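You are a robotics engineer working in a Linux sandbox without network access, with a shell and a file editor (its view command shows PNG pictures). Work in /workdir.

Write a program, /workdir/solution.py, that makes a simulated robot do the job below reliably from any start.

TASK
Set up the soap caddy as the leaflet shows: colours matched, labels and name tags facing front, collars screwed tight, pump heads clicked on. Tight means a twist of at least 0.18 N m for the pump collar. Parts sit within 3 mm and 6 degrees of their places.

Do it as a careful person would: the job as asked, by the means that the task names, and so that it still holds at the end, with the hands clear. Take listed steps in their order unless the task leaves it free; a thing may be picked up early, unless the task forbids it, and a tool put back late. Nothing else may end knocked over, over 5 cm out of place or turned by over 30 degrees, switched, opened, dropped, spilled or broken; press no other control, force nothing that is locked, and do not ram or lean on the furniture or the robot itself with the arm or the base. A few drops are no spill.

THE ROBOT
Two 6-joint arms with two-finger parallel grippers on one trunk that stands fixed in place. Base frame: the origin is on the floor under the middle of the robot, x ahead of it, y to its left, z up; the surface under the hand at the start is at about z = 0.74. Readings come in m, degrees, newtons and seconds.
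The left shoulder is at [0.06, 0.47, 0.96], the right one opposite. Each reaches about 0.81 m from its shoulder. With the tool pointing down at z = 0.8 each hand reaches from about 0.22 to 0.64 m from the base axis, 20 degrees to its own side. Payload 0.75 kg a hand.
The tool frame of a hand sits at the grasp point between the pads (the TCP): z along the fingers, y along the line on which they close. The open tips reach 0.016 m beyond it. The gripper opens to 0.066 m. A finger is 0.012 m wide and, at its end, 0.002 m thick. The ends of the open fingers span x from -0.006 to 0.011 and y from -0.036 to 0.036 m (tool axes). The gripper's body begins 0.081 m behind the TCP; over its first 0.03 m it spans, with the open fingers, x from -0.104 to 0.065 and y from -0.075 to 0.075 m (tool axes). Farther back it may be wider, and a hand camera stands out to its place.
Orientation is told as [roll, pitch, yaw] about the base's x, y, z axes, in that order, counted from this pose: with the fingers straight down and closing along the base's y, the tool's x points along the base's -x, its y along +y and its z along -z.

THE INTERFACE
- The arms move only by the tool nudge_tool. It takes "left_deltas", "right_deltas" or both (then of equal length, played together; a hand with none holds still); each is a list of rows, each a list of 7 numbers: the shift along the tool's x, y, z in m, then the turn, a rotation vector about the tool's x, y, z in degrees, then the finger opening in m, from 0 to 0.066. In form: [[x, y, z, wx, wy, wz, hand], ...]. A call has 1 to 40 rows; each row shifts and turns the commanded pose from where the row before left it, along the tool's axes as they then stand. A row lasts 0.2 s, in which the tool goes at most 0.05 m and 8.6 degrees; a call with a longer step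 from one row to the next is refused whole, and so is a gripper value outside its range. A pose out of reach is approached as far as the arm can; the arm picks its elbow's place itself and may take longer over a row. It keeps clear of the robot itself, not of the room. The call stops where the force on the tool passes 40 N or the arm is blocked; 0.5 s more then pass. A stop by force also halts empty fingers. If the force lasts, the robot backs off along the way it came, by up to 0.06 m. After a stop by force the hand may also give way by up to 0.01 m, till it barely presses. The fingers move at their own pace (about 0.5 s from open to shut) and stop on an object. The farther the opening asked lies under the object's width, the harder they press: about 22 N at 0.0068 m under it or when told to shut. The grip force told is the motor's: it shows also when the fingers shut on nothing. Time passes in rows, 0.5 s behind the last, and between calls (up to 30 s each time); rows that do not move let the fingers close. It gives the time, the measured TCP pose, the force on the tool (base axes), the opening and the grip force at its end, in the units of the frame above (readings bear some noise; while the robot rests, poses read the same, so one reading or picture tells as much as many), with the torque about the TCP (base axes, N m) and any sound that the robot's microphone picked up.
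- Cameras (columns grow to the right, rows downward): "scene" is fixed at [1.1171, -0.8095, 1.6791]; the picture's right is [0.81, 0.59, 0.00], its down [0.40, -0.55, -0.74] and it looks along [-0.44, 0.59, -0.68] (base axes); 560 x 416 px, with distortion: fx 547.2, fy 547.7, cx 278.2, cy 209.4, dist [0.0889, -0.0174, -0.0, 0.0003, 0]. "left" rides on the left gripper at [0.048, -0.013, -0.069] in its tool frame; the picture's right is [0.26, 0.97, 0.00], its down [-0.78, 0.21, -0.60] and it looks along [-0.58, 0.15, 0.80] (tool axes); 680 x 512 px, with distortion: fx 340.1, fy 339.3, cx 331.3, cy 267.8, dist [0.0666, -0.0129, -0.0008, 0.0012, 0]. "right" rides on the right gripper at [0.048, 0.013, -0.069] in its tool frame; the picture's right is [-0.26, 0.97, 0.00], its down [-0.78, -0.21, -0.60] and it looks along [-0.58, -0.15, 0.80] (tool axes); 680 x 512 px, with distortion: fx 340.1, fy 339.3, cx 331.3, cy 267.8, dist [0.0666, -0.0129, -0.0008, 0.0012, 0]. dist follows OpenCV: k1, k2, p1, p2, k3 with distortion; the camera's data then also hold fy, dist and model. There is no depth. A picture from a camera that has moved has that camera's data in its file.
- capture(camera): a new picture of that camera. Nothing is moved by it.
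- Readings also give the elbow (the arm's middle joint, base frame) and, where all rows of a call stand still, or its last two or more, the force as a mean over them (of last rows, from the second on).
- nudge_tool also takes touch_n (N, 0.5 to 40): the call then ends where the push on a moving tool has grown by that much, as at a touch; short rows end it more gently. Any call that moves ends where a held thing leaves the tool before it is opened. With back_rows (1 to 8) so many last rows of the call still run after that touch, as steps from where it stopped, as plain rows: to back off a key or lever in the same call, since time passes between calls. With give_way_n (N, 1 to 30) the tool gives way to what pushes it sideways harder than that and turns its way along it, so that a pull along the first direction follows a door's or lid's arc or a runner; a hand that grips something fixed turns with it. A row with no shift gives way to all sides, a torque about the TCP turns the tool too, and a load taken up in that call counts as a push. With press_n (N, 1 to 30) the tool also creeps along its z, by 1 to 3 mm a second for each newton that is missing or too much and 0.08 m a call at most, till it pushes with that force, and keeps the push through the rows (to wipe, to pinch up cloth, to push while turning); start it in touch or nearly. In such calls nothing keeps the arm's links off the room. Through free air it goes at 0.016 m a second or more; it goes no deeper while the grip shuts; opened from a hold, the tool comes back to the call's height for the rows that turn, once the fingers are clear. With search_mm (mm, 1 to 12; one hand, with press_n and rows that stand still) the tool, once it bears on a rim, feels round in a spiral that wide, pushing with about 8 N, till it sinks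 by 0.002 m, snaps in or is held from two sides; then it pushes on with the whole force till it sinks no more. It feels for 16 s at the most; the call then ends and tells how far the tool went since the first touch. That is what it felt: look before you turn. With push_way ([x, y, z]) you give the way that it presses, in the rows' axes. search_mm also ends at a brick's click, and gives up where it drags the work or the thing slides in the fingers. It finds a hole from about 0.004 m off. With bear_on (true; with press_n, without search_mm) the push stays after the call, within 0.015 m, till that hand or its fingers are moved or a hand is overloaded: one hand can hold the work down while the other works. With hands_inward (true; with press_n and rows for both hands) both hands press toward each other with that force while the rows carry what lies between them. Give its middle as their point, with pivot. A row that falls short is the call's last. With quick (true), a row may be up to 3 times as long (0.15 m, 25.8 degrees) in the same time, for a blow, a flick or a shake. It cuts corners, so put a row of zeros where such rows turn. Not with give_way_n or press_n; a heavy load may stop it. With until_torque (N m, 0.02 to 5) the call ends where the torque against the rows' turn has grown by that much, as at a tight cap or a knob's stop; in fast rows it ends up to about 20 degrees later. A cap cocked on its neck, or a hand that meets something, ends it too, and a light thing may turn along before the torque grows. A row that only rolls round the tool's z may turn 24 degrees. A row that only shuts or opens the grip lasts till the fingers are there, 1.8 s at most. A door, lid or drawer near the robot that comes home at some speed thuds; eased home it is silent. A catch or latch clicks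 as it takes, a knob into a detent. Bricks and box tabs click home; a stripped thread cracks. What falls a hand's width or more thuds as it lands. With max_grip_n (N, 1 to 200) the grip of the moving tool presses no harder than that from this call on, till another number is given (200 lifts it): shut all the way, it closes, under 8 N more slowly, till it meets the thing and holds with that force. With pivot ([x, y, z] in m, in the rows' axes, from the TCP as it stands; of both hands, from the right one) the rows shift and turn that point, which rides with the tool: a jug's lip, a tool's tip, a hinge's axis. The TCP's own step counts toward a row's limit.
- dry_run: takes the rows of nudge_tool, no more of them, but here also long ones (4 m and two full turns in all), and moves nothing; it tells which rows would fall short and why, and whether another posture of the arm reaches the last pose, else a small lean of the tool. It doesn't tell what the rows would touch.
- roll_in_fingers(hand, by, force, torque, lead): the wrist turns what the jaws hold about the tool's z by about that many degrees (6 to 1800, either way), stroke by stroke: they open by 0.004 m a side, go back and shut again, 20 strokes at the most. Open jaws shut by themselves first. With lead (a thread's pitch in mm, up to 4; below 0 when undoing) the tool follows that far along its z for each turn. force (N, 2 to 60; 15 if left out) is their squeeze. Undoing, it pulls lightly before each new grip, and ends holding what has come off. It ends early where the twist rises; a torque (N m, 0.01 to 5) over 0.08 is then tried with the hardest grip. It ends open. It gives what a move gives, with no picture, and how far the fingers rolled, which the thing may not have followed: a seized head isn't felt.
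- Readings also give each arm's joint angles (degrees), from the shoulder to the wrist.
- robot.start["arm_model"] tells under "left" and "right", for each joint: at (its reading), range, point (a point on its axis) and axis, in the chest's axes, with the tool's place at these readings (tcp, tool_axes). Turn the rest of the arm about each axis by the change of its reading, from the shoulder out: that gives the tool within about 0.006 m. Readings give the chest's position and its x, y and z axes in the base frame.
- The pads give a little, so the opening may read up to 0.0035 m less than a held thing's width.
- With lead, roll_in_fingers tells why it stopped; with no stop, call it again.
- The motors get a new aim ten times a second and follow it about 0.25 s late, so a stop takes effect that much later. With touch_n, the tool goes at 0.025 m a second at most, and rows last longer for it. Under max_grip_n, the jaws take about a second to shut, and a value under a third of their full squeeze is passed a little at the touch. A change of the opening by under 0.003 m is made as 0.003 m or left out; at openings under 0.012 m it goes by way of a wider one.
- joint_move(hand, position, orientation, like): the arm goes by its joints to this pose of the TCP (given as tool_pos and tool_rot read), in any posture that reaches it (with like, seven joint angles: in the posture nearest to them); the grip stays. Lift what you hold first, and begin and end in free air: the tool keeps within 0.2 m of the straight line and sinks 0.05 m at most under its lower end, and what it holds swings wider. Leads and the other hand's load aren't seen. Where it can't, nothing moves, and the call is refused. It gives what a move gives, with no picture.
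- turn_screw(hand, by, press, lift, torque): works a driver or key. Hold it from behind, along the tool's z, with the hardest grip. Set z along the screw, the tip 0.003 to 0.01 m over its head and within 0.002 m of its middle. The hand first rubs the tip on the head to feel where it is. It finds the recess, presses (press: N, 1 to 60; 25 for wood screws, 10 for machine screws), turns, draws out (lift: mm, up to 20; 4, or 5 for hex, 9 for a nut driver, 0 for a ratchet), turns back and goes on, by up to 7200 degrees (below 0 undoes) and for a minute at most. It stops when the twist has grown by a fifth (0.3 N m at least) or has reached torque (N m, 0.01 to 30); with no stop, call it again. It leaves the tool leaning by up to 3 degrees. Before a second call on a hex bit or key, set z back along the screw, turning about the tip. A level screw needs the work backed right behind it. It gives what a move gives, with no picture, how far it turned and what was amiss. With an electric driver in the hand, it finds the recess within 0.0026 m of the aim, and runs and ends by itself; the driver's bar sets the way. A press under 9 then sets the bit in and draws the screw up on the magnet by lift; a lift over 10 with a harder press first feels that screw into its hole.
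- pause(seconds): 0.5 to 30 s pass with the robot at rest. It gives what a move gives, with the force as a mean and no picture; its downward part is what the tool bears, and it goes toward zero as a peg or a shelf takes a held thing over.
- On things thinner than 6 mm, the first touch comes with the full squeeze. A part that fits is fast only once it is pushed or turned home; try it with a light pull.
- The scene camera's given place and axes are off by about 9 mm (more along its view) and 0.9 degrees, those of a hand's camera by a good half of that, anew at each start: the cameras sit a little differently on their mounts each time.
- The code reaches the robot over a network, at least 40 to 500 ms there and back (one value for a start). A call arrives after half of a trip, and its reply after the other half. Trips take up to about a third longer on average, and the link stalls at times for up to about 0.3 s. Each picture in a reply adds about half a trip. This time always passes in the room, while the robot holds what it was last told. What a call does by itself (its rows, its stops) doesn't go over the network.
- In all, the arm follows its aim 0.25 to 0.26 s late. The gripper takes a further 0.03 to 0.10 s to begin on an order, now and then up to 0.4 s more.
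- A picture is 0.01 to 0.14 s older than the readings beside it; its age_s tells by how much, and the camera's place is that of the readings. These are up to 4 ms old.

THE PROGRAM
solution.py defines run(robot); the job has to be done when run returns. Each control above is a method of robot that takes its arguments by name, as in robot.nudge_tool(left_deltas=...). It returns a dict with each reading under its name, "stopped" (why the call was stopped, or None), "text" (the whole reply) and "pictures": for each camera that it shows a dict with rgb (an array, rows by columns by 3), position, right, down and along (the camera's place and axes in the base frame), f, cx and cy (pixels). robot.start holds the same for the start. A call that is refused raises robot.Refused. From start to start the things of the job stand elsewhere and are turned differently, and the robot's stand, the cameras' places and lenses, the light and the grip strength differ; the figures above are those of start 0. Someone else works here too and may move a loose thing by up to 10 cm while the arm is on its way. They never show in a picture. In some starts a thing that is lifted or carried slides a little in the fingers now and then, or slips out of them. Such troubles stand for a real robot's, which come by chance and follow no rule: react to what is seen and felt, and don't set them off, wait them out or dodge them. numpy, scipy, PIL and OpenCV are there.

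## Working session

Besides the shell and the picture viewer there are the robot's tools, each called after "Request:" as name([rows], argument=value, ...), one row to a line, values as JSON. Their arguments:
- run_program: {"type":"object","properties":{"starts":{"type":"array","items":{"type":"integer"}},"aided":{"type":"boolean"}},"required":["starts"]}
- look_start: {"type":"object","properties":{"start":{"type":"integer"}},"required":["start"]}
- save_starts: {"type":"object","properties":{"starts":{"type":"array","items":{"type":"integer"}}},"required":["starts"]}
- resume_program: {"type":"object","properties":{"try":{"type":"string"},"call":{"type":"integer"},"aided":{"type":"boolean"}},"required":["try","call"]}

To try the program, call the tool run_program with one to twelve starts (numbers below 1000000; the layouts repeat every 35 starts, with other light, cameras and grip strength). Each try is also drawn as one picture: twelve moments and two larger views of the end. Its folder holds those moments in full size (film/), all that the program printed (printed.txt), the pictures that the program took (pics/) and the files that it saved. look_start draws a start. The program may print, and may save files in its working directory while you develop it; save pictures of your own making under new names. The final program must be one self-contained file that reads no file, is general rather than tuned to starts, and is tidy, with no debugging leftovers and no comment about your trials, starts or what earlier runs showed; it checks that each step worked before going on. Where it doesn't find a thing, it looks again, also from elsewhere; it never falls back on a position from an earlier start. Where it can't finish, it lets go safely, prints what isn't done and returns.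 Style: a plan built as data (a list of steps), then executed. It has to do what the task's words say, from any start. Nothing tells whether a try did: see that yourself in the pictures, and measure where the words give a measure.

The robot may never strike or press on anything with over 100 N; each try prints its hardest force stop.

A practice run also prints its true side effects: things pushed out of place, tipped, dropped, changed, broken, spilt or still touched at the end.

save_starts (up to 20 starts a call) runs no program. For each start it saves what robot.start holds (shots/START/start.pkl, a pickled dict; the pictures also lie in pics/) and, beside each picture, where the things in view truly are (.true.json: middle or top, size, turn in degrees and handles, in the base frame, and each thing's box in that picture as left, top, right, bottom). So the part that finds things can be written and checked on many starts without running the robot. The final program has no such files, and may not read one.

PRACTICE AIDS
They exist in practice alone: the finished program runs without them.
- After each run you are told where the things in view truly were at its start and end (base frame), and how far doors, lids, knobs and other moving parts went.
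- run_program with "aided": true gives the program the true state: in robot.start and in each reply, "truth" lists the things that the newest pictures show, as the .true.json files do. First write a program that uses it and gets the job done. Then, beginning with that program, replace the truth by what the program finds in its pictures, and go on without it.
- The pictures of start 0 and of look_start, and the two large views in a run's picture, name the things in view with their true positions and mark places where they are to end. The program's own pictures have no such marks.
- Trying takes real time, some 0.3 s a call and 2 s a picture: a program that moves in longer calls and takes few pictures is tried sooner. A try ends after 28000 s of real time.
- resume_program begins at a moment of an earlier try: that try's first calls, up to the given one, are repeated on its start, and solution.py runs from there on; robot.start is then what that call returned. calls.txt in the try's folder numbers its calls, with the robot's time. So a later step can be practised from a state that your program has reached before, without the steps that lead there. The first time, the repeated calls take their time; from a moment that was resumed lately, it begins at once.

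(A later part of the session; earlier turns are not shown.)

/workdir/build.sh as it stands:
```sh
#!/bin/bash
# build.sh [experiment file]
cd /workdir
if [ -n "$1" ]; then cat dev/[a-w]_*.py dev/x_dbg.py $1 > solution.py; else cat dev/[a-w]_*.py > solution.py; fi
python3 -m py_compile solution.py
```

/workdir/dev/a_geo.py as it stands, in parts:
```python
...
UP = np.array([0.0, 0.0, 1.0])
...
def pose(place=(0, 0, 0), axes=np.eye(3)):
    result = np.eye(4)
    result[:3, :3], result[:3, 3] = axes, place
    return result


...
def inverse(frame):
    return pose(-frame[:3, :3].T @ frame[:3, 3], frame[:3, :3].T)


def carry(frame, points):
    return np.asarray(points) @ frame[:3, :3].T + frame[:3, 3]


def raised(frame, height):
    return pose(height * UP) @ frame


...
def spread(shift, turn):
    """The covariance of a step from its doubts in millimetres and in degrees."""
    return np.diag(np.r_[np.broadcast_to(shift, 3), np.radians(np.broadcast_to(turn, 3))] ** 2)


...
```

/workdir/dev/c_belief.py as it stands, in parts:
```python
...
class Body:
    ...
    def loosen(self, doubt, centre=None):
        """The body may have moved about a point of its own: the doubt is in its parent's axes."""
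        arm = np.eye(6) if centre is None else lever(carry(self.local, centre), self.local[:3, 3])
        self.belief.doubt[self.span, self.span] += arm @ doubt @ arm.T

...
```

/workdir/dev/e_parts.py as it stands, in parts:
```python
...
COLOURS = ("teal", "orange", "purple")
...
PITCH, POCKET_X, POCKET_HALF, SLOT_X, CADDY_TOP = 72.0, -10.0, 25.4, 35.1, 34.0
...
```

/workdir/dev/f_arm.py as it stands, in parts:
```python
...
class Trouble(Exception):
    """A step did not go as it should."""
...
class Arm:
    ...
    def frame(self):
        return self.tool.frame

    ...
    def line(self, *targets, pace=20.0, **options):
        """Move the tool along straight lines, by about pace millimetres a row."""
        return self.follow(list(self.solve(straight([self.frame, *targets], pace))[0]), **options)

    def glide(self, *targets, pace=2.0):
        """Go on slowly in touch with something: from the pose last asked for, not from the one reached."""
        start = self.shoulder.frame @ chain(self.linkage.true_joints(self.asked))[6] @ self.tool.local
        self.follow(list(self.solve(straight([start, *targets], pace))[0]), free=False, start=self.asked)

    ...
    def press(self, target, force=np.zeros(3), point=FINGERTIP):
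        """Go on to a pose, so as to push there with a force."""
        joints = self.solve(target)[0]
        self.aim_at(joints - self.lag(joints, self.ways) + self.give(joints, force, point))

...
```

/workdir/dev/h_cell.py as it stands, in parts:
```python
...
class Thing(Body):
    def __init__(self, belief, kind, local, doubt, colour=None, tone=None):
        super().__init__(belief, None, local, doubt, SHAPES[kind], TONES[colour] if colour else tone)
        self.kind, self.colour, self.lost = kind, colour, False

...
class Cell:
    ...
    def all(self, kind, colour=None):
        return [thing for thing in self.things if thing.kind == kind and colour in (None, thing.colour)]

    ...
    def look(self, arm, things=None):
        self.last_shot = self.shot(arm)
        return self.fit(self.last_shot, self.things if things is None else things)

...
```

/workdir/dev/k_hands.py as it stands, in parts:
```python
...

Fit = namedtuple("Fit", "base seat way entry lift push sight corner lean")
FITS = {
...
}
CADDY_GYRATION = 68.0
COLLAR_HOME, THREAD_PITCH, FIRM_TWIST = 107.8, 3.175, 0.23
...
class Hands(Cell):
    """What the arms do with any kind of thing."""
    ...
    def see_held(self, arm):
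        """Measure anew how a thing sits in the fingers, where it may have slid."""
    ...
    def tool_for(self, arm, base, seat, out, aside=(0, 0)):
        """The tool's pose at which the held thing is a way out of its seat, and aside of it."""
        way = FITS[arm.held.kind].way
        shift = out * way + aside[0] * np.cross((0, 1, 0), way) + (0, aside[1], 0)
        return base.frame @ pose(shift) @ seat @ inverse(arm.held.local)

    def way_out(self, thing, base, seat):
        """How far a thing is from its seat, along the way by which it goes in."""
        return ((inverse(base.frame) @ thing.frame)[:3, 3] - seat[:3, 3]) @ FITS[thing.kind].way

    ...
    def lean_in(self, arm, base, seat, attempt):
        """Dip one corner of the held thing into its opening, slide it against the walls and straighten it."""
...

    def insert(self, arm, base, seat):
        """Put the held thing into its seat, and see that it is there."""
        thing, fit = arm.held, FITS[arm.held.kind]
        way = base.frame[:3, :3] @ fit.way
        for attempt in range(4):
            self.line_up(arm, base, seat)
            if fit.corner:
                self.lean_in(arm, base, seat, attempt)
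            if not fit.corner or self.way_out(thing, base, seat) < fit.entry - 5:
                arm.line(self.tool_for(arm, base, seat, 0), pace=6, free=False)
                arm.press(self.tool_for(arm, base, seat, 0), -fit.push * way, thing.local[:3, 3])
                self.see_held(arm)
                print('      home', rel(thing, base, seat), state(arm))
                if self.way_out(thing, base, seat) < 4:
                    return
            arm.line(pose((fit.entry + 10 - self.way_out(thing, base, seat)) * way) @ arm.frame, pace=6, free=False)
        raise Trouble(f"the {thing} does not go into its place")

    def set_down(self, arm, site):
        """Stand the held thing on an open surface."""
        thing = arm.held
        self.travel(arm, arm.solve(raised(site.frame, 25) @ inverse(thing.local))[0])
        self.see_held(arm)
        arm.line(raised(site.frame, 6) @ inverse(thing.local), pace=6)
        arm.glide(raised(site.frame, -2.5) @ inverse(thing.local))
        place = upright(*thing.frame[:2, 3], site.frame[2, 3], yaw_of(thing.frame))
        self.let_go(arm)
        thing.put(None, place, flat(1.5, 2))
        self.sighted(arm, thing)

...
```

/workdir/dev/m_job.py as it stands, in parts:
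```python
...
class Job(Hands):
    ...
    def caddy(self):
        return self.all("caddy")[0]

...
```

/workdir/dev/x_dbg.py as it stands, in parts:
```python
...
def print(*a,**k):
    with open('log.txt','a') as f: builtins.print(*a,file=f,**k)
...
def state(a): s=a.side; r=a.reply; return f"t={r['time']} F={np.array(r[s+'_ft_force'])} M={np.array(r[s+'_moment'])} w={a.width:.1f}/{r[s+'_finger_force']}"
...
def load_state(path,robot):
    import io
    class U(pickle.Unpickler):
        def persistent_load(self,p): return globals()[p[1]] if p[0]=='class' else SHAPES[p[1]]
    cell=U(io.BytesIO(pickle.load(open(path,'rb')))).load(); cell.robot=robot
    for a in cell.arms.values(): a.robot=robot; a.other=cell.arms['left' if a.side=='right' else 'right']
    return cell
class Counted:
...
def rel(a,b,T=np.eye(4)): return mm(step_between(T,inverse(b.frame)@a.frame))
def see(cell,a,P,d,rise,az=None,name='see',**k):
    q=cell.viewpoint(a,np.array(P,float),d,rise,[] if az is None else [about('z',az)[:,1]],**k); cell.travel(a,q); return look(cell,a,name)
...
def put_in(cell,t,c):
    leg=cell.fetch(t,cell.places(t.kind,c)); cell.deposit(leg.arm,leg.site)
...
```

View /workdir/tmp/a.png

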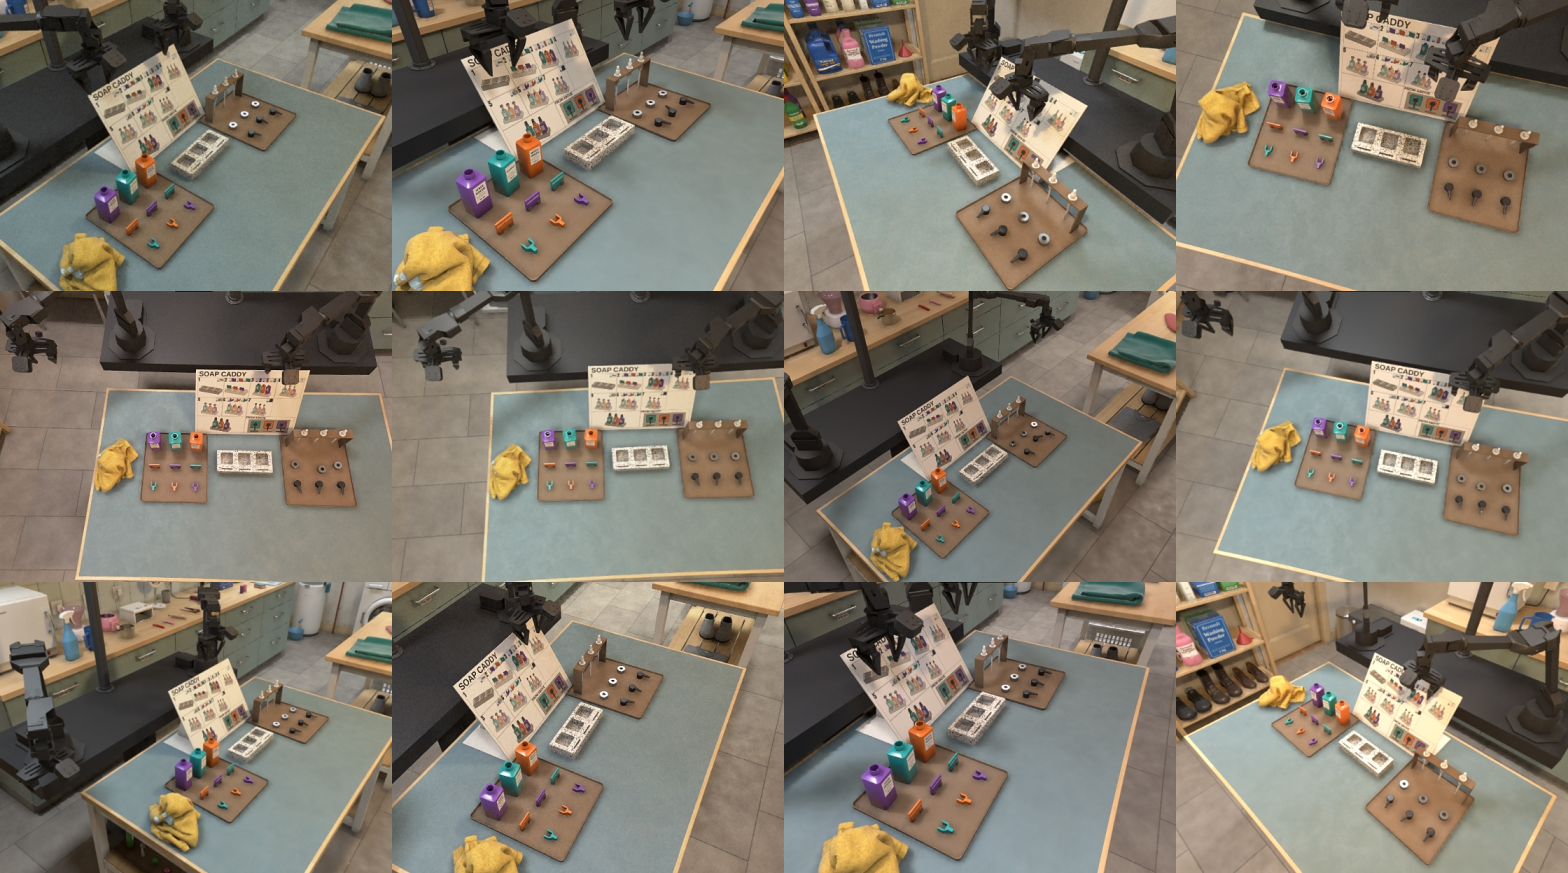

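```bash
cd /workdir; python3 - <<'E'
p='dev/k_hands.py'; s=open(p).read()
old=s[s.index('Fit = namedtuple'):s.index('CADDY_GYRATION = ')]
new='''Fit = namedtuple("Fit", "base seat way entry lift sight corner lean", defaults=(None, None))
FITS = {
    "tag": Fit("caddy", (SLOT_X, 0, 20), UP, 14, 28, 10, (2, 22), (3, 8)),
    "bottle": Fit("caddy", (POCKET_X, 0, 8), UP, 26, 40, 25, (23, 23), (7, 7)),
    "pump": Fit("bottle", (0, 0, 7.5), UP, 111.5, 125, 45),
    "collar": Fit("bottle", (0, 0, 115.7), UP, 35, 25, 0),
    "clip": Fit("bottle", (0, 0, 123.8), np.array([1.0, 0, 0]), 18, 25, 6),
    "head": Fit("bottle", (0, 0, 136.9), UP, 13.6, 25, 0),
}
'''
s=s.replace(old,new)
old=s[s.index('    def insert(self'):s.index('    def set_down(')]
new='''    def push_home(self, arm, base, seat):
        """Lower the held thing into its seat, and press lightly."""
        arm.line(self.tool_for(arm, base, seat, 0), pace=6, free=False)
        arm.press(self.tool_for(arm, base, seat, 0), -2.5 * UP, arm.held.local[:3, 3])

    def slide_on(self, arm, base, seat):
        """Slide the held clip round the stem, a little too far as the bottle yields, and lay it on the collar."""
        arm.line(raised(self.tool_for(arm, base, seat, FITS["clip"].entry + 3), 2), pace=4)
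        arm.line(raised(self.tool_for(arm, base, seat, -3), 2), pace=5, free=False)
        arm.glide(raised(self.tool_for(arm, base, seat, -2), -1.5))

    def snap_on(self, arm, base, seat):
        """Press the held head onto the spigot, harder and harder till it snaps."""
        head, entry = arm.held, FITS["head"].entry
        arm.line(self.tool_for(arm, base, seat, entry - 4), pace=4, free=False)
        for force in (3, 6, 9, 12, 15, 18, 20):
            out = self.way_out(head, base, seat)
            if force > 9 and out > entry - 2.5:
                break
            arm.press(self.tool_for(arm, base, seat, max(out - 3, 0)), -force * UP, head.local[:3, 3])
            print('      press', force, rel(head, base, seat), state(arm))
            if "snap" in arm.reply["text"]:
                head.snapped = True
                return

    def insert(self, arm, base, seat):
        """Put the held thing into its seat, and see that it is there."""
        thing, fit = arm.held, FITS[arm.held.kind]
        way = base.frame[:3, :3] @ fit.way
        for attempt in range(4):
            self.line_up(arm, base, seat)
            if fit.corner:
                self.lean_in(arm, base, seat, attempt)
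            if not fit.corner or self.way_out(thing, base, seat) < fit.entry - 5:
                {"clip": self.slide_on, "head": self.snap_on}.get(thing.kind, self.push_home)(arm, base, seat)
                if thing.snapped:
                    return
                self.see_held(arm)
                print('      home', rel(thing, base, seat), state(arm))
                if self.way_out(thing, base, seat) < (1 if thing.kind in ("clip", "head") else 3):
                    return
            arm.line(pose((fit.entry + 10 - self.way_out(thing, base, seat)) * way) @ arm.frame, pace=6, free=False)
        raise Trouble(f"the {thing} does not go into its place")

'''
s=s.replace(old,new)
open(p,'w').write(s)
p='dev/h_cell.py'; s=open(p).read()
s=s.replace("self.kind, self.colour, self.lost = kind, colour, False","self.kind, self.colour, self.lost, self.snapped = kind, colour, False, False")
open(p,'w').write(s)
E
grep SAVED runs/040_start7/log.txt
cat > exp/e30.py <<'E'
def run(robot):
    robot=Counted(robot); robot.calls=566; cell=load_state('/workdir/runs/040_start7/scollar.pkl',robot); R=cell.arms['right']; L=cell.arms['left']
    for t in cell.things: t.snapped=False
    errs=[(0,2),(0,-2),(1.5,1.5),(2,0),(0,0),(-1.1,1.1),(0,0),(0,-1.5),(0,0)]+[(0,0)]*20; lu=Hands.line_up
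    def line_up(self,arm,base,seat):
        lu(self,arm,base,seat); e=errs.pop(0); print('   INJECT',e); t=arm.held
        t.local=inverse(arm.frame)@pose((e[0],e[1],0) if t.kind=='head' else (0,e[1],e[0]))@t.frame
    Hands.line_up=line_up
    for c in COLOURS: put_in(cell,cell.all('clip',c)[0],c)
    for c,t in zip(COLOURS,cell.all('head')): put_in(cell,t,c)
    for a in (R,L):
        see(cell,a,carry(cell.caddy.frame,(0,0,130)),170,30,0,spare=60)
    for t in cell.all('clip')+cell.all('head'): t.loosen(spread(1.5,3))
    cell.look(L); cell.look(R)
    for t in cell.all('clip')+cell.all('head'): print(t,rel(t,t.parent))
E
./build.sh exp/e30.py
```

```text
SAVED s0 call 42
SAVED stag call 161
SAVED sbottle call 246
SAVED spump call 318
SAVED scollar call 566
SAVED sclip call 583
```

Request:
resume_program(try="040_start7", call=566, aided=true)

```text
start 7: the program crashed; ended at 1319 s after 81 calls; force stops 0; side effects: sc clip1 is still touched; picture: runs/042_start7/film.png
truly, at the start (base frame, m): square pump bottle middle [0.429, -0.317, 0.803], turned 98.0 degrees; name tag middle [0.524, -0.232, 0.762], turned 90.0 degrees; dip tube pump middle [0.41, 0.191, 0.819], turned 90.0 degrees; lock clip middle [0.605, -0.403, 0.75], turned 90.0 degrees; square pump bottle middle [0.429, -0.232, 0.803], turned 84.0 degrees; name tag middle [0.523, -0.402, 0.762], turned 90.0 degrees; dip tube pump middle [0.41, 0.263, 0.819], turned 90.0 degrees; lock clip middle [0.606, -0.318, 0.75], turned 90.0 degrees; square pump bottle middle [0.428, -0.402, 0.803], turned 94.0 degrees; name tag middle [0.524, -0.317, 0.762], turned 90.0 degrees; dip tube pump middle [0.411, 0.335, 0.819], turned 90.0 degrees; lock clip middle [0.606, -0.233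, 0.75], turned 90.0 degrees; pump collar middle [0.507, 0.178, 0.752], turned 90.0 degrees; press-on pump head middle [0.6, 0.181, 0.754], turned 105.0 degrees; pump collar middle [0.507, 0.263, 0.752], turned 90.0 degrees; press-on pump head middle [0.601, 0.26, 0.754], turned 80.0 degrees
truly, at the end (base frame, m): square pump bottle middle [0.433, -0.101, 0.807], turned 88.0 degrees; name tag middle [0.479, -0.102, 0.778], turned 88.0 degrees; dip tube pump middle [0.433, -0.1, 0.827], turned 151.0 degrees; lock clip middle [0.44, -0.101, 0.878], turned 87.0 degrees; square pump bottle middle [0.436, -0.029, 0.807], turned 88.0 degrees; name tag middle [0.482, -0.03, 0.778], turned 88.0 degrees; dip tube pump middle [0.436, -0.029, 0.827], turned -164.0 degrees; lock clip middle [0.469, -0.031, 0.878], turned 88.0 degrees; square pump bottle middle [0.439, 0.043, 0.807], turned 86.0 degrees; name tag middle [0.484, 0.041, 0.778], turned 88.0 degrees; dip tube pump middle [0.439, 0.043, 0.827], turned -103.0 degrees; lock clip middle [0.607, -0.233, 0.75], turned 90.0 degrees; pump collar middle [0.436, -0.029, 0.864], turned -51.0 degrees; press-on pump head middle [0.598, 0.181, 0.754], turned 104.0 degrees; pump collar middle [0.433, -0.101, 0.864], turned -39.0 degrees; press-on pump head middle [0.599, 0.26, 0.754], turned 79.0 degrees
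Traceback (most recent call last):
  File "solution.py", line 1784, in run
    for c in COLOURS: put_in(cell,cell.all('clip',c)[0],c)
                      ~~~~~~^^^^^^^^^^^^^^^^^^^^^^^^^^^^^^
  File "solution.py", line 1769, in put_in
    leg=cell.fetch(t,cell.places(t.kind,c)); cell.deposit(leg.arm,leg.site)
                                             ~~~~~~~~~~~~^^^^^^^^^^^^^^^^^^
  File "solution.py", line 1635, in deposit
    self.insert(arm, site.base, site.seat)
    ~~~~~~~~~~~^^^^^^^^^^^^^^^^^^^^^^^^^^^
  File "solution.py", line 1487, in insert
    raise Trouble(f"the {thing} does not go into its place")
<run_path>.Trouble: the orange clip does not go into its place
```

```bash
cd /workdir; cat runs/042_start7/log.txt | grep -v '   look' | cut -c1-170 | tail -74; grep 'look' runs/042_start7/log.txt | tail -1
```

```text
== teal clip right lean 6 az 180 down w21.8 cost 0.03 [-36.87 -74.45 131.85]
      own [25.54 -1.25  0.2  -0.2  -0.89  0.05] [-2.37 -0.91  1.25  1.9   1.02  1.75] truth-belief [-2.23  0.82  1.88]
      obs [23.01 -1.31  1.87  0.31 -0.17 -0.09] [-0.16 -0.84 -0.75  1.37  1.74  1.91] truth-belief [0.13 0.79 0.36]
   INJECT (0, 2)
      home [-1.14 -0.42  0.13  2.31 -0.36 -0.06] t=1222.0 F=[0.3 0.5 4.5] M=[-0.08  0.17 -0.02] w=21.0/26.9
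   seated [-0.13  0.14 -0.01 -0.    0.   -0.61] truth-belief [-0.01  0.65  0.46] 591
== orange clip right lean 24 az 180 down w21.8 cost 0.34 [-34.06  -1.97 131.79]
      own [27.52  1.72  0.28  0.35 -0.41  0.04] [ 0.69 -0.07  0.99 -0.19  8.26  0.78] truth-belief [-1.44  0.05 -0.31]
      obs [26.61  1.63  0.08 -0.04 -2.86 -0.36] [ 1.57 -0.13  0.67  0.34  5.8   0.92] truth-belief [-0.24  0.02  0.63]
   INJECT (0, -2)
      home [ 5.73  0.32 -1.94  1.18 -2.69  2.64] t=1268.6 F=[-1.  -2.   2.4] M=[-0.08  0.13 -0.06] w=20.9/27.3
      own [28.19  0.38  0.4   0.54 -0.39 -0.31] [ 0.66  0.    1.19 -1.65  8.04  0.97] truth-belief [-0.97  0.42  0.62]
      obs [27.31  0.28  0.18  0.01 -2.95 -0.77] [ 1.52 -0.08  0.92 -0.95  5.47  1.13] truth-belief [0.17 0.42 0.57]
   INJECT (1.5, 1.5)
      home [ 1.14 -1.22  2.02 -0.29  7.85 -0.12] t=1284.4 F=[0.1 0.6 3.4] M=[-0.06  0.02 -0.08] w=20.9/26.7
      own [25.76 -0.21 -1.12 -0.22 -0.09 -0.32] [ 1.11  0.07  0.07 -0.88  9.05  0.87] truth-belief [-0.59 -0.24  0.19]
      obs [25.82 -0.36 -1.83 -0.72 -3.11 -0.82] [ 1.44 -0.05  0.7  -0.19  6.03  1.07] truth-belief [-0.34 -0.15  0.56]
   INJECT (2, 0)
      home [ 2.89  0.42 -0.58  3.58 -0.77  1.59] t=1300.7 F=[0.6 1.1 5.2] M=[-0.05  0.12 -0.01] w=20.9/26.5
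      own [27.47 -0.1   0.99  0.19 -0.66 -0.08] [ 0.41 -0.09  1.92 -2.31  7.38  1.08] truth-belief [-1.3   0.74  1.01]
      obs [26.02 -0.12  1.58 -0.29 -2.9  -0.43] [ 1.33 -0.13  0.66 -1.7   5.14  1.19] truth-belief [0.39 0.65 0.18]
   INJECT (0, 0)
      home [2.07 0.5  0.04 1.22 0.85 0.87] t=1316.1 F=[0.3 1.8 5.5] M=[-0.05  0.11 -0.02] w=20.9/27.3
   look 29 held [0.72, 0.73, 0.83] [ 0.35 -0.26  2.59 -3.02  6.61  0.94]
```

```bash
cd /workdir && ls && wc -l dev/*.py && cat build.sh && cat dev/a_geo.py dev/b_pic.py
```

```text
__pycache__
build.sh
dev
exp
old
pics
runs
shots
solution.py
start0
tmp
  177 dev/a_geo.py
  132 dev/b_pic.py
  188 dev/c_belief.py
  168 dev/d_kin.py
   69 dev/e_parts.py
  210 dev/f_arm.py
   81 dev/g_room.py
  128 dev/h_cell.py
  135 dev/i_holds.py
  303 dev/k_hands.py
   70 dev/m_job.py
  114 dev/x_dbg.py
 1775 total
#!/bin/bash
# build.sh [experiment file]
cd /workdir
if [ -n "$1" ]; then cat dev/[a-w]_*.py dev/x_dbg.py $1 > solution.py; else cat dev/[a-w]_*.py > solution.py; fi
python3 -m py_compile solution.py
"""Sets up the soap caddy with two arms.

Lengths are in millimetres. The world's frame lies on the table between the two trays, with x toward
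the caddy's front. Every picture is matched against models of the parts and of the fingers, and one
Kalman filter keeps the poses of the parts and the calibration of the arms.
"""
import itertools
from collections import Counter, namedtuple

import cv2
import numpy as np
from scipy.linalg import block_diag
from scipy.spatial.distance import cdist
from scipy.spatial.transform import Rotation

# ---------------------------------------------------------------------- poses

UP = np.array([0.0, 0.0, 1.0])


def spin(vector):
    return cv2.Rodrigues(np.asarray(vector, float))[0]


def spin_of(matrix):
    return Rotation.from_matrix(matrix).as_rotvec()


def about(axis, degrees):
    return spin(np.eye(3)["xyz".index(axis)] * np.radians(degrees))


def pose(place=(0, 0, 0), axes=np.eye(3)):
    result = np.eye(4)
    result[:3, :3], result[:3, 3] = axes, place
    return result


def upright(x, y, z, yaw=0.0):
    return pose((x, y, z), about("z", yaw))


def inverse(frame):
    return pose(-frame[:3, :3].T @ frame[:3, 3], frame[:3, :3].T)


def carry(frame, points):
    return np.asarray(points) @ frame[:3, :3].T + frame[:3, 3]


def raised(frame, height):
    return pose(height * UP) @ frame


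def yaw_of(frame):
    return np.degrees(np.arctan2(frame[1, 0], frame[0, 0]))


def tilt_of(frame):
    return np.degrees(np.arccos(np.clip(frame[2, 2], -1, 1)))


def size(vector):
    return float(np.linalg.norm(vector))


def unit(vectors):
    vectors = np.asarray(vectors, float)
    return vectors / np.maximum(np.linalg.norm(vectors, axis=-1, keepdims=True), 1e-12)


def shifted(frame, step):
    """The frame after a step: a shift, and a turn about its own origin."""
    return pose(frame[:3, 3] + step[:3], spin(step[3:]) @ frame[:3, :3])


def step_between(start, end):
    return np.r_[end[:3, 3] - start[:3, 3], spin_of(end[:3, :3] @ start[:3, :3].T)]


def lever(origin, point):
    """Turns a step about an origin into the same step about another point."""
    matrix = np.eye(6)
    matrix[:3, 3:] = np.cross(np.eye(3), point - origin).T
    return matrix


def spread(shift, turn):
    """The covariance of a step from its doubts in millimetres and in degrees."""
    return np.diag(np.r_[np.broadcast_to(shift, 3), np.radians(np.broadcast_to(turn, 3))] ** 2)


# ---------------------------------------------------------------------- shapes

def rounded(half_x, half_y, radius, z, x=0.0, y=0.0):
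    """A rounded rectangle of 32 points, anticlockwise; a circle if all three sizes agree."""
    quarter = np.repeat(np.arange(4), 8)
    is_circle = radius >= max(half_x, half_y)
    angle = np.pi / 2 * (quarter + np.tile((np.arange(8) + 0.5) / 8 if is_circle else np.arange(8) / 7, 4))
    return np.c_[x + np.array([1, -1, -1, 1])[quarter] * (half_x - radius) + radius * np.cos(angle),
                 y + np.array([1, 1, -1, -1])[quarter] * (half_y - radius) + radius * np.sin(angle),
                 np.full(32, z)]


def circle(radius, z):
    return rounded(radius, radius, radius, z)


def turned(*profile):
    return [circle(radius, z) for radius, z in profile]


def prism(corners, low, high):
    return [np.c_[corners, np.full(len(corners), z)] for z in (low, high)]


def box(x0, x1, y0, y1, z0, z1):
    return prism([(x1, y1), (x0, y1), (x0, y0), (x1, y0)], z0, z1)


def facing(ring):
    return unit(np.cross(ring - ring.mean(0), np.roll(ring, -1, axis=0) - ring.mean(0)).sum(0))


class Shape:
    """Convex solids, each a stack of rings, and flat marks such as the rims of holes.

    A mark is a ring and a sign: 1 if its inside is the brighter side, -1 if it is the darker, else 0.
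    """

    def __init__(self, solids, marks=(), creases=False):
        edges, planes, self.first_plane = [], [], []
        self.solids = [np.array(rings, float) for rings in solids]
        for rings in self.solids:
            after = np.roll(rings, -1, axis=1)
            sides = unit(np.cross(after[:-1] - rings[1:], after[1:] - rings[:-1]))
            low, high = facing(rings[0]), facing(rings[-1])
            faces = np.concatenate([np.broadcast_to(-low, (1,) + rings[0].shape), sides,
                                    np.broadcast_to(high, (1,) + rings[0].shape)])
            edges.append(np.stack([rings, after, faces[:-1], faces[1:]], -2).reshape(-1, 4, 3))
            edges.append(np.stack([rings[:-1], rings[1:], sides, np.roll(sides, 1, 1)], -2).reshape(-1, 4, 3))
            normals = np.unique(np.vstack([-low, sides.reshape(-1, 3), high]).round(6), axis=0)
            self.first_plane.append(sum(map(len, planes)))
            planes.append(np.c_[normals, (normals @ rings.reshape(-1, 3).T).max(1)])
        signs = [np.zeros(sum(map(len, edges)))]
        for ring, sign in marks:
            face = np.broadcast_to(facing(ring), ring.shape)
            edges.append(np.stack([ring, np.roll(ring, -1, axis=0), face, face], -2))
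            signs.append(np.full(len(ring), sign))
        self.start, self.end, self.face_a, self.face_b = np.concatenate(edges).transpose(1, 0, 2)
        self.sign = np.concatenate(signs)
        self.is_mark = np.arange(len(self.sign)) >= len(signs[0])
        self.is_line = self.is_mark | (creases & ((self.face_a * self.face_b).sum(1) < 0.5))
        self.planes = np.vstack(planes)
        self.middle = (self.start.min(0) + self.start.max(0)) / 2
        self.radius = np.linalg.norm(self.start - self.middle, axis=1).max()

    def hides(self, points, eye, grow):
        """Which points lie in or behind the grown shape, seen from the eye (all in its own frame)."""
        way = points - eye
        nearest = np.clip(way @ (self.middle - eye) / (way * way).sum(1), 0, 1)
        close = np.linalg.norm(eye + nearest[:, None] * way - self.middle, axis=1) < self.radius + 3
        hidden = np.zeros(len(points), bool)
        if close.any():
            gap = self.planes[:, 3] + grow - self.planes[:, :3] @ eye
            rate = way[close] @ self.planes[:, :3].T
            rate[np.abs(rate) < 1e-9] = 1e-9
            when = gap / rate
            enter = np.maximum.reduceat(np.where(rate < 0, when, 0), self.first_plane, axis=1)
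            leave = np.minimum.reduceat(np.where(rate > 0, when, 1), self.first_plane, axis=1)
            hidden[close] = (enter < leave).any(1)
        return hidden

    def distance(self, points):
        """About how far points lie outside the shape; negative inside."""
        beyond = points @ self.planes[:, :3].T - self.planes[:, 3]
        return np.maximum.reduceat(beyond, self.first_plane, axis=1).min(1)


# ---------------------------------------------------------------------- pictures

BRIGHT = np.array([1.0, 0.0, 0.0])


class View:
    """A picture and its lens, prepared for measuring edges."""

    def __init__(self, picture):
        self.rgb = np.ascontiguousarray(picture["rgb"])
        self.size = np.array(self.rgb.shape[1::-1])
        self.focal = np.array([picture["f"], picture.get("fy", picture["f"])])
        self.centre = np.array([picture["cx"], picture["cy"]])
        self.dist = np.array(picture.get("dist", np.zeros(5)), float)
        u, _, v = np.linalg.svd(np.array([picture["right"], picture["down"], picture["along"]]).T)
        self.stated = pose(1000 * np.array(picture["position"]), u @ v)
        log = np.log(cv2.GaussianBlur(self.rgb.astype(np.float32), (0, 0), 0.7) + 30)
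        red, green, blue = log.transpose(2, 0, 1)
        self.tones = np.dstack([(red + green + blue) / 3, red - green, blue - green])
        self.slopes = {}

    def project(self, points):
        """Pixels of points given in the camera's frame."""
        flat = np.clip(points[..., :2] / np.maximum(points[..., 2:], 0.1), -1.4, 1.4)
        x, y = flat[..., 0], flat[..., 1]
        k1, k2, p1, p2, k3 = self.dist
        r2 = x * x + y * y
        gain = 1 + r2 * (k1 + r2 * (k2 + r2 * k3))
        return self.centre + self.focal * np.stack([x * gain + 2 * p1 * x * y + p2 * (r2 + 2 * x * x),
                                                    y * gain + p1 * (r2 + 2 * y * y) + 2 * p2 * x * y], -1)

    def rays(self, pixels):
        """Directions of pixels in the camera's frame."""
        matrix = np.array([[self.focal[0], 0, self.centre[0]], [0, self.focal[1], self.centre[1]], [0, 0, 1]])
        flat = cv2.undistortPoints(np.array(pixels, float).reshape(-1, 1, 2), matrix, self.dist).reshape(-1, 2)
        return np.c_[flat, np.ones(len(flat))]

    def shows(self, pixels, border=3):
        return ((pixels > border) & (pixels < self.size - 1 - border)).all(-1)

    def slope(self, blur):
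        """Gradients of the three tones along columns and rows, at a scale."""
        if blur not in self.slopes:
            soft = cv2.GaussianBlur(self.tones, (0, 0), blur)
            self.slopes[blur] = [cv2.Sobel(soft, cv2.CV_32F, *order) * blur / 8 for order in ((1, 0), (0, 1))]
        return self.slopes[blur]


def sample(image, pixels):
    flat = pixels.reshape(-1, pixels.shape[-2], 2).astype(np.float32)
    return cv2.remap(image, flat[..., 0], flat[..., 1], cv2.INTER_LINEAR,
                     borderMode=cv2.BORDER_REPLICATE).reshape(pixels.shape[:-1] + (3,))


class Outline:
    """Points on the edges of a shape that a view shows, with each edge's normal in the picture."""

    def __init__(self, view, shape, tone, frame, screens=(), spacing=4.0, border=3):
        """tone: in what the shape stands out, or None; frame: the shape in the camera's frame;
        screens: (shape, frame, margin) of what may hide it."""
        eye = inverse(frame)[:3, 3]
        sight = eye - shape.start
        front_a, front_b = (shape.face_a * sight).sum(1) > 0, (shape.face_b * sight).sum(1) > 0
        edge = np.flatnonzero((front_a != front_b) | (front_a & shape.is_line))
        ends = [view.project(carry(frame, corners[edge])) for corners in (shape.start, shape.end)]
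        marks = np.floor(np.cumsum(np.r_[0.5, np.linalg.norm(ends[1] - ends[0], axis=1) / spacing])).astype(int)
        count = np.diff(marks)
        pick = np.repeat(np.arange(len(edge)), count)
        along = (np.arange(len(pick)) - marks[pick] + 0.5) / np.maximum(count[pick], 1)
        edge = edge[pick]
        run = (shape.end - shape.start)[edge]
        points = shape.start[edge] + along[:, None] * run
        seen = carry(frame, points)
        keep = (seen[:, 2] > 15) & view.shows(view.project(seen), border)
        keep[keep] = ~shape.hides(points[keep], eye, -0.2)
        is_rim = (front_a != front_b)[edge]
        outward = unit(np.cross(run, points - eye))
        bulge = np.where(shape.is_mark[edge, None], np.cross(run, shape.face_a[edge]),
                         (shape.face_a + shape.face_b)[edge])
        outward *= np.where((outward * bulge).sum(1) < 0, -1, 1)[:, None]
        rim = keep & is_rim
        keep[rim] = ~shape.hides(eye + 3 * (points + 0.5 * outward - eye)[rim], eye, 0.0)
        for screen, screen_frame, margin in screens:
            if keep.any():
                back = inverse(screen_frame)
                keep[keep] = ~screen.hides(carry(back, seen[keep]), back[:3, 3], margin)
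        self.view, self.seen, self.origin = view, seen[keep], frame[:3, 3]
        self.pixels = view.project(self.seen)
        flow = np.stack([view.project(self.seen + 0.01 * axis) - self.pixels for axis in np.eye(3)], -1) / 0.01
        normals = unit(np.einsum("nij,nj->ni", flow, run[keep] @ frame[:3, :3].T))[:, ::-1] * [1, -1]
        gain = np.einsum("ni,nij,nj->n", normals, flow, outward[keep] @ frame[:3, :3].T)
        self.normals = normals * np.where(gain < 0, -1, 1)[:, None]
        self.flow = np.concatenate([flow, np.cross((self.seen - self.origin)[:, None], flow)], -1)
        self.pull = np.einsum("ni,nij->nj", self.normals, self.flow)
        self.tone = shape.sign[edge[keep], None] * BRIGHT
        if tone is not None:
            self.tone[is_rim[keep]] = tone

    def __len__(self):
        return len(self.seen)

    def strength(self, slope):
        """How well slopes of the tones (..., point, tone), taken outward, suit each edge."""
        signed = np.maximum(-(slope * self.tone).sum(-1), 0)
        return np.where(self.tone.any(1), signed, np.sqrt((slope * slope).sum(-1)))

    def peaks(self, reach):
        """The edges found across each point: their offsets in pixels and their weights (else zero)."""
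        lines = self.pixels + np.arange(-reach - 1, reach + 2)[:, None, None] * self.normals
        tangent = self.normals[:, ::-1] * [1, -1]
        tones = np.mean([sample(self.view.tones, lines + k * tangent) for k in (-2, -1, 0, 1, 2)], axis=0)
        strength = self.strength((tones[2:] - tones[:-2]) / 2).T
        left, mid, right = strength[:, :-2], strength[:, 1:-1], strength[:, 2:]
        found = (mid > left) & (mid >= right) & (mid > 0.012)
        shift = 0.5 * (left - right) / np.where(found, left - 2 * mid + right, -1)
        return (np.arange(1 - reach, reach) + np.where(found, shift, 0),
                np.where(found, mid * mid / (mid * mid + 0.04 ** 2), 0))

    def match(self, tolerance=1.5):
        """The share of the outline that the picture bears out."""
        if not len(self):
            return 0.0
        offsets, weights = self.peaks(4)
        return float((np.minimum(2 * weights, 1) * (np.abs(offsets) < tolerance)).max(1).mean())

    def scores(self, pixels, blur):
        """How many of the outline's points lie on edges, for each of several sets of pixels."""
        across, down = (sample(image, pixels) for image in self.view.slope(blur))
        strength = self.strength(across * self.normals[:, :1] + down * self.normals[:, 1:])
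        return (strength / (strength + 0.06) * self.view.shows(pixels)).sum(-1)
```

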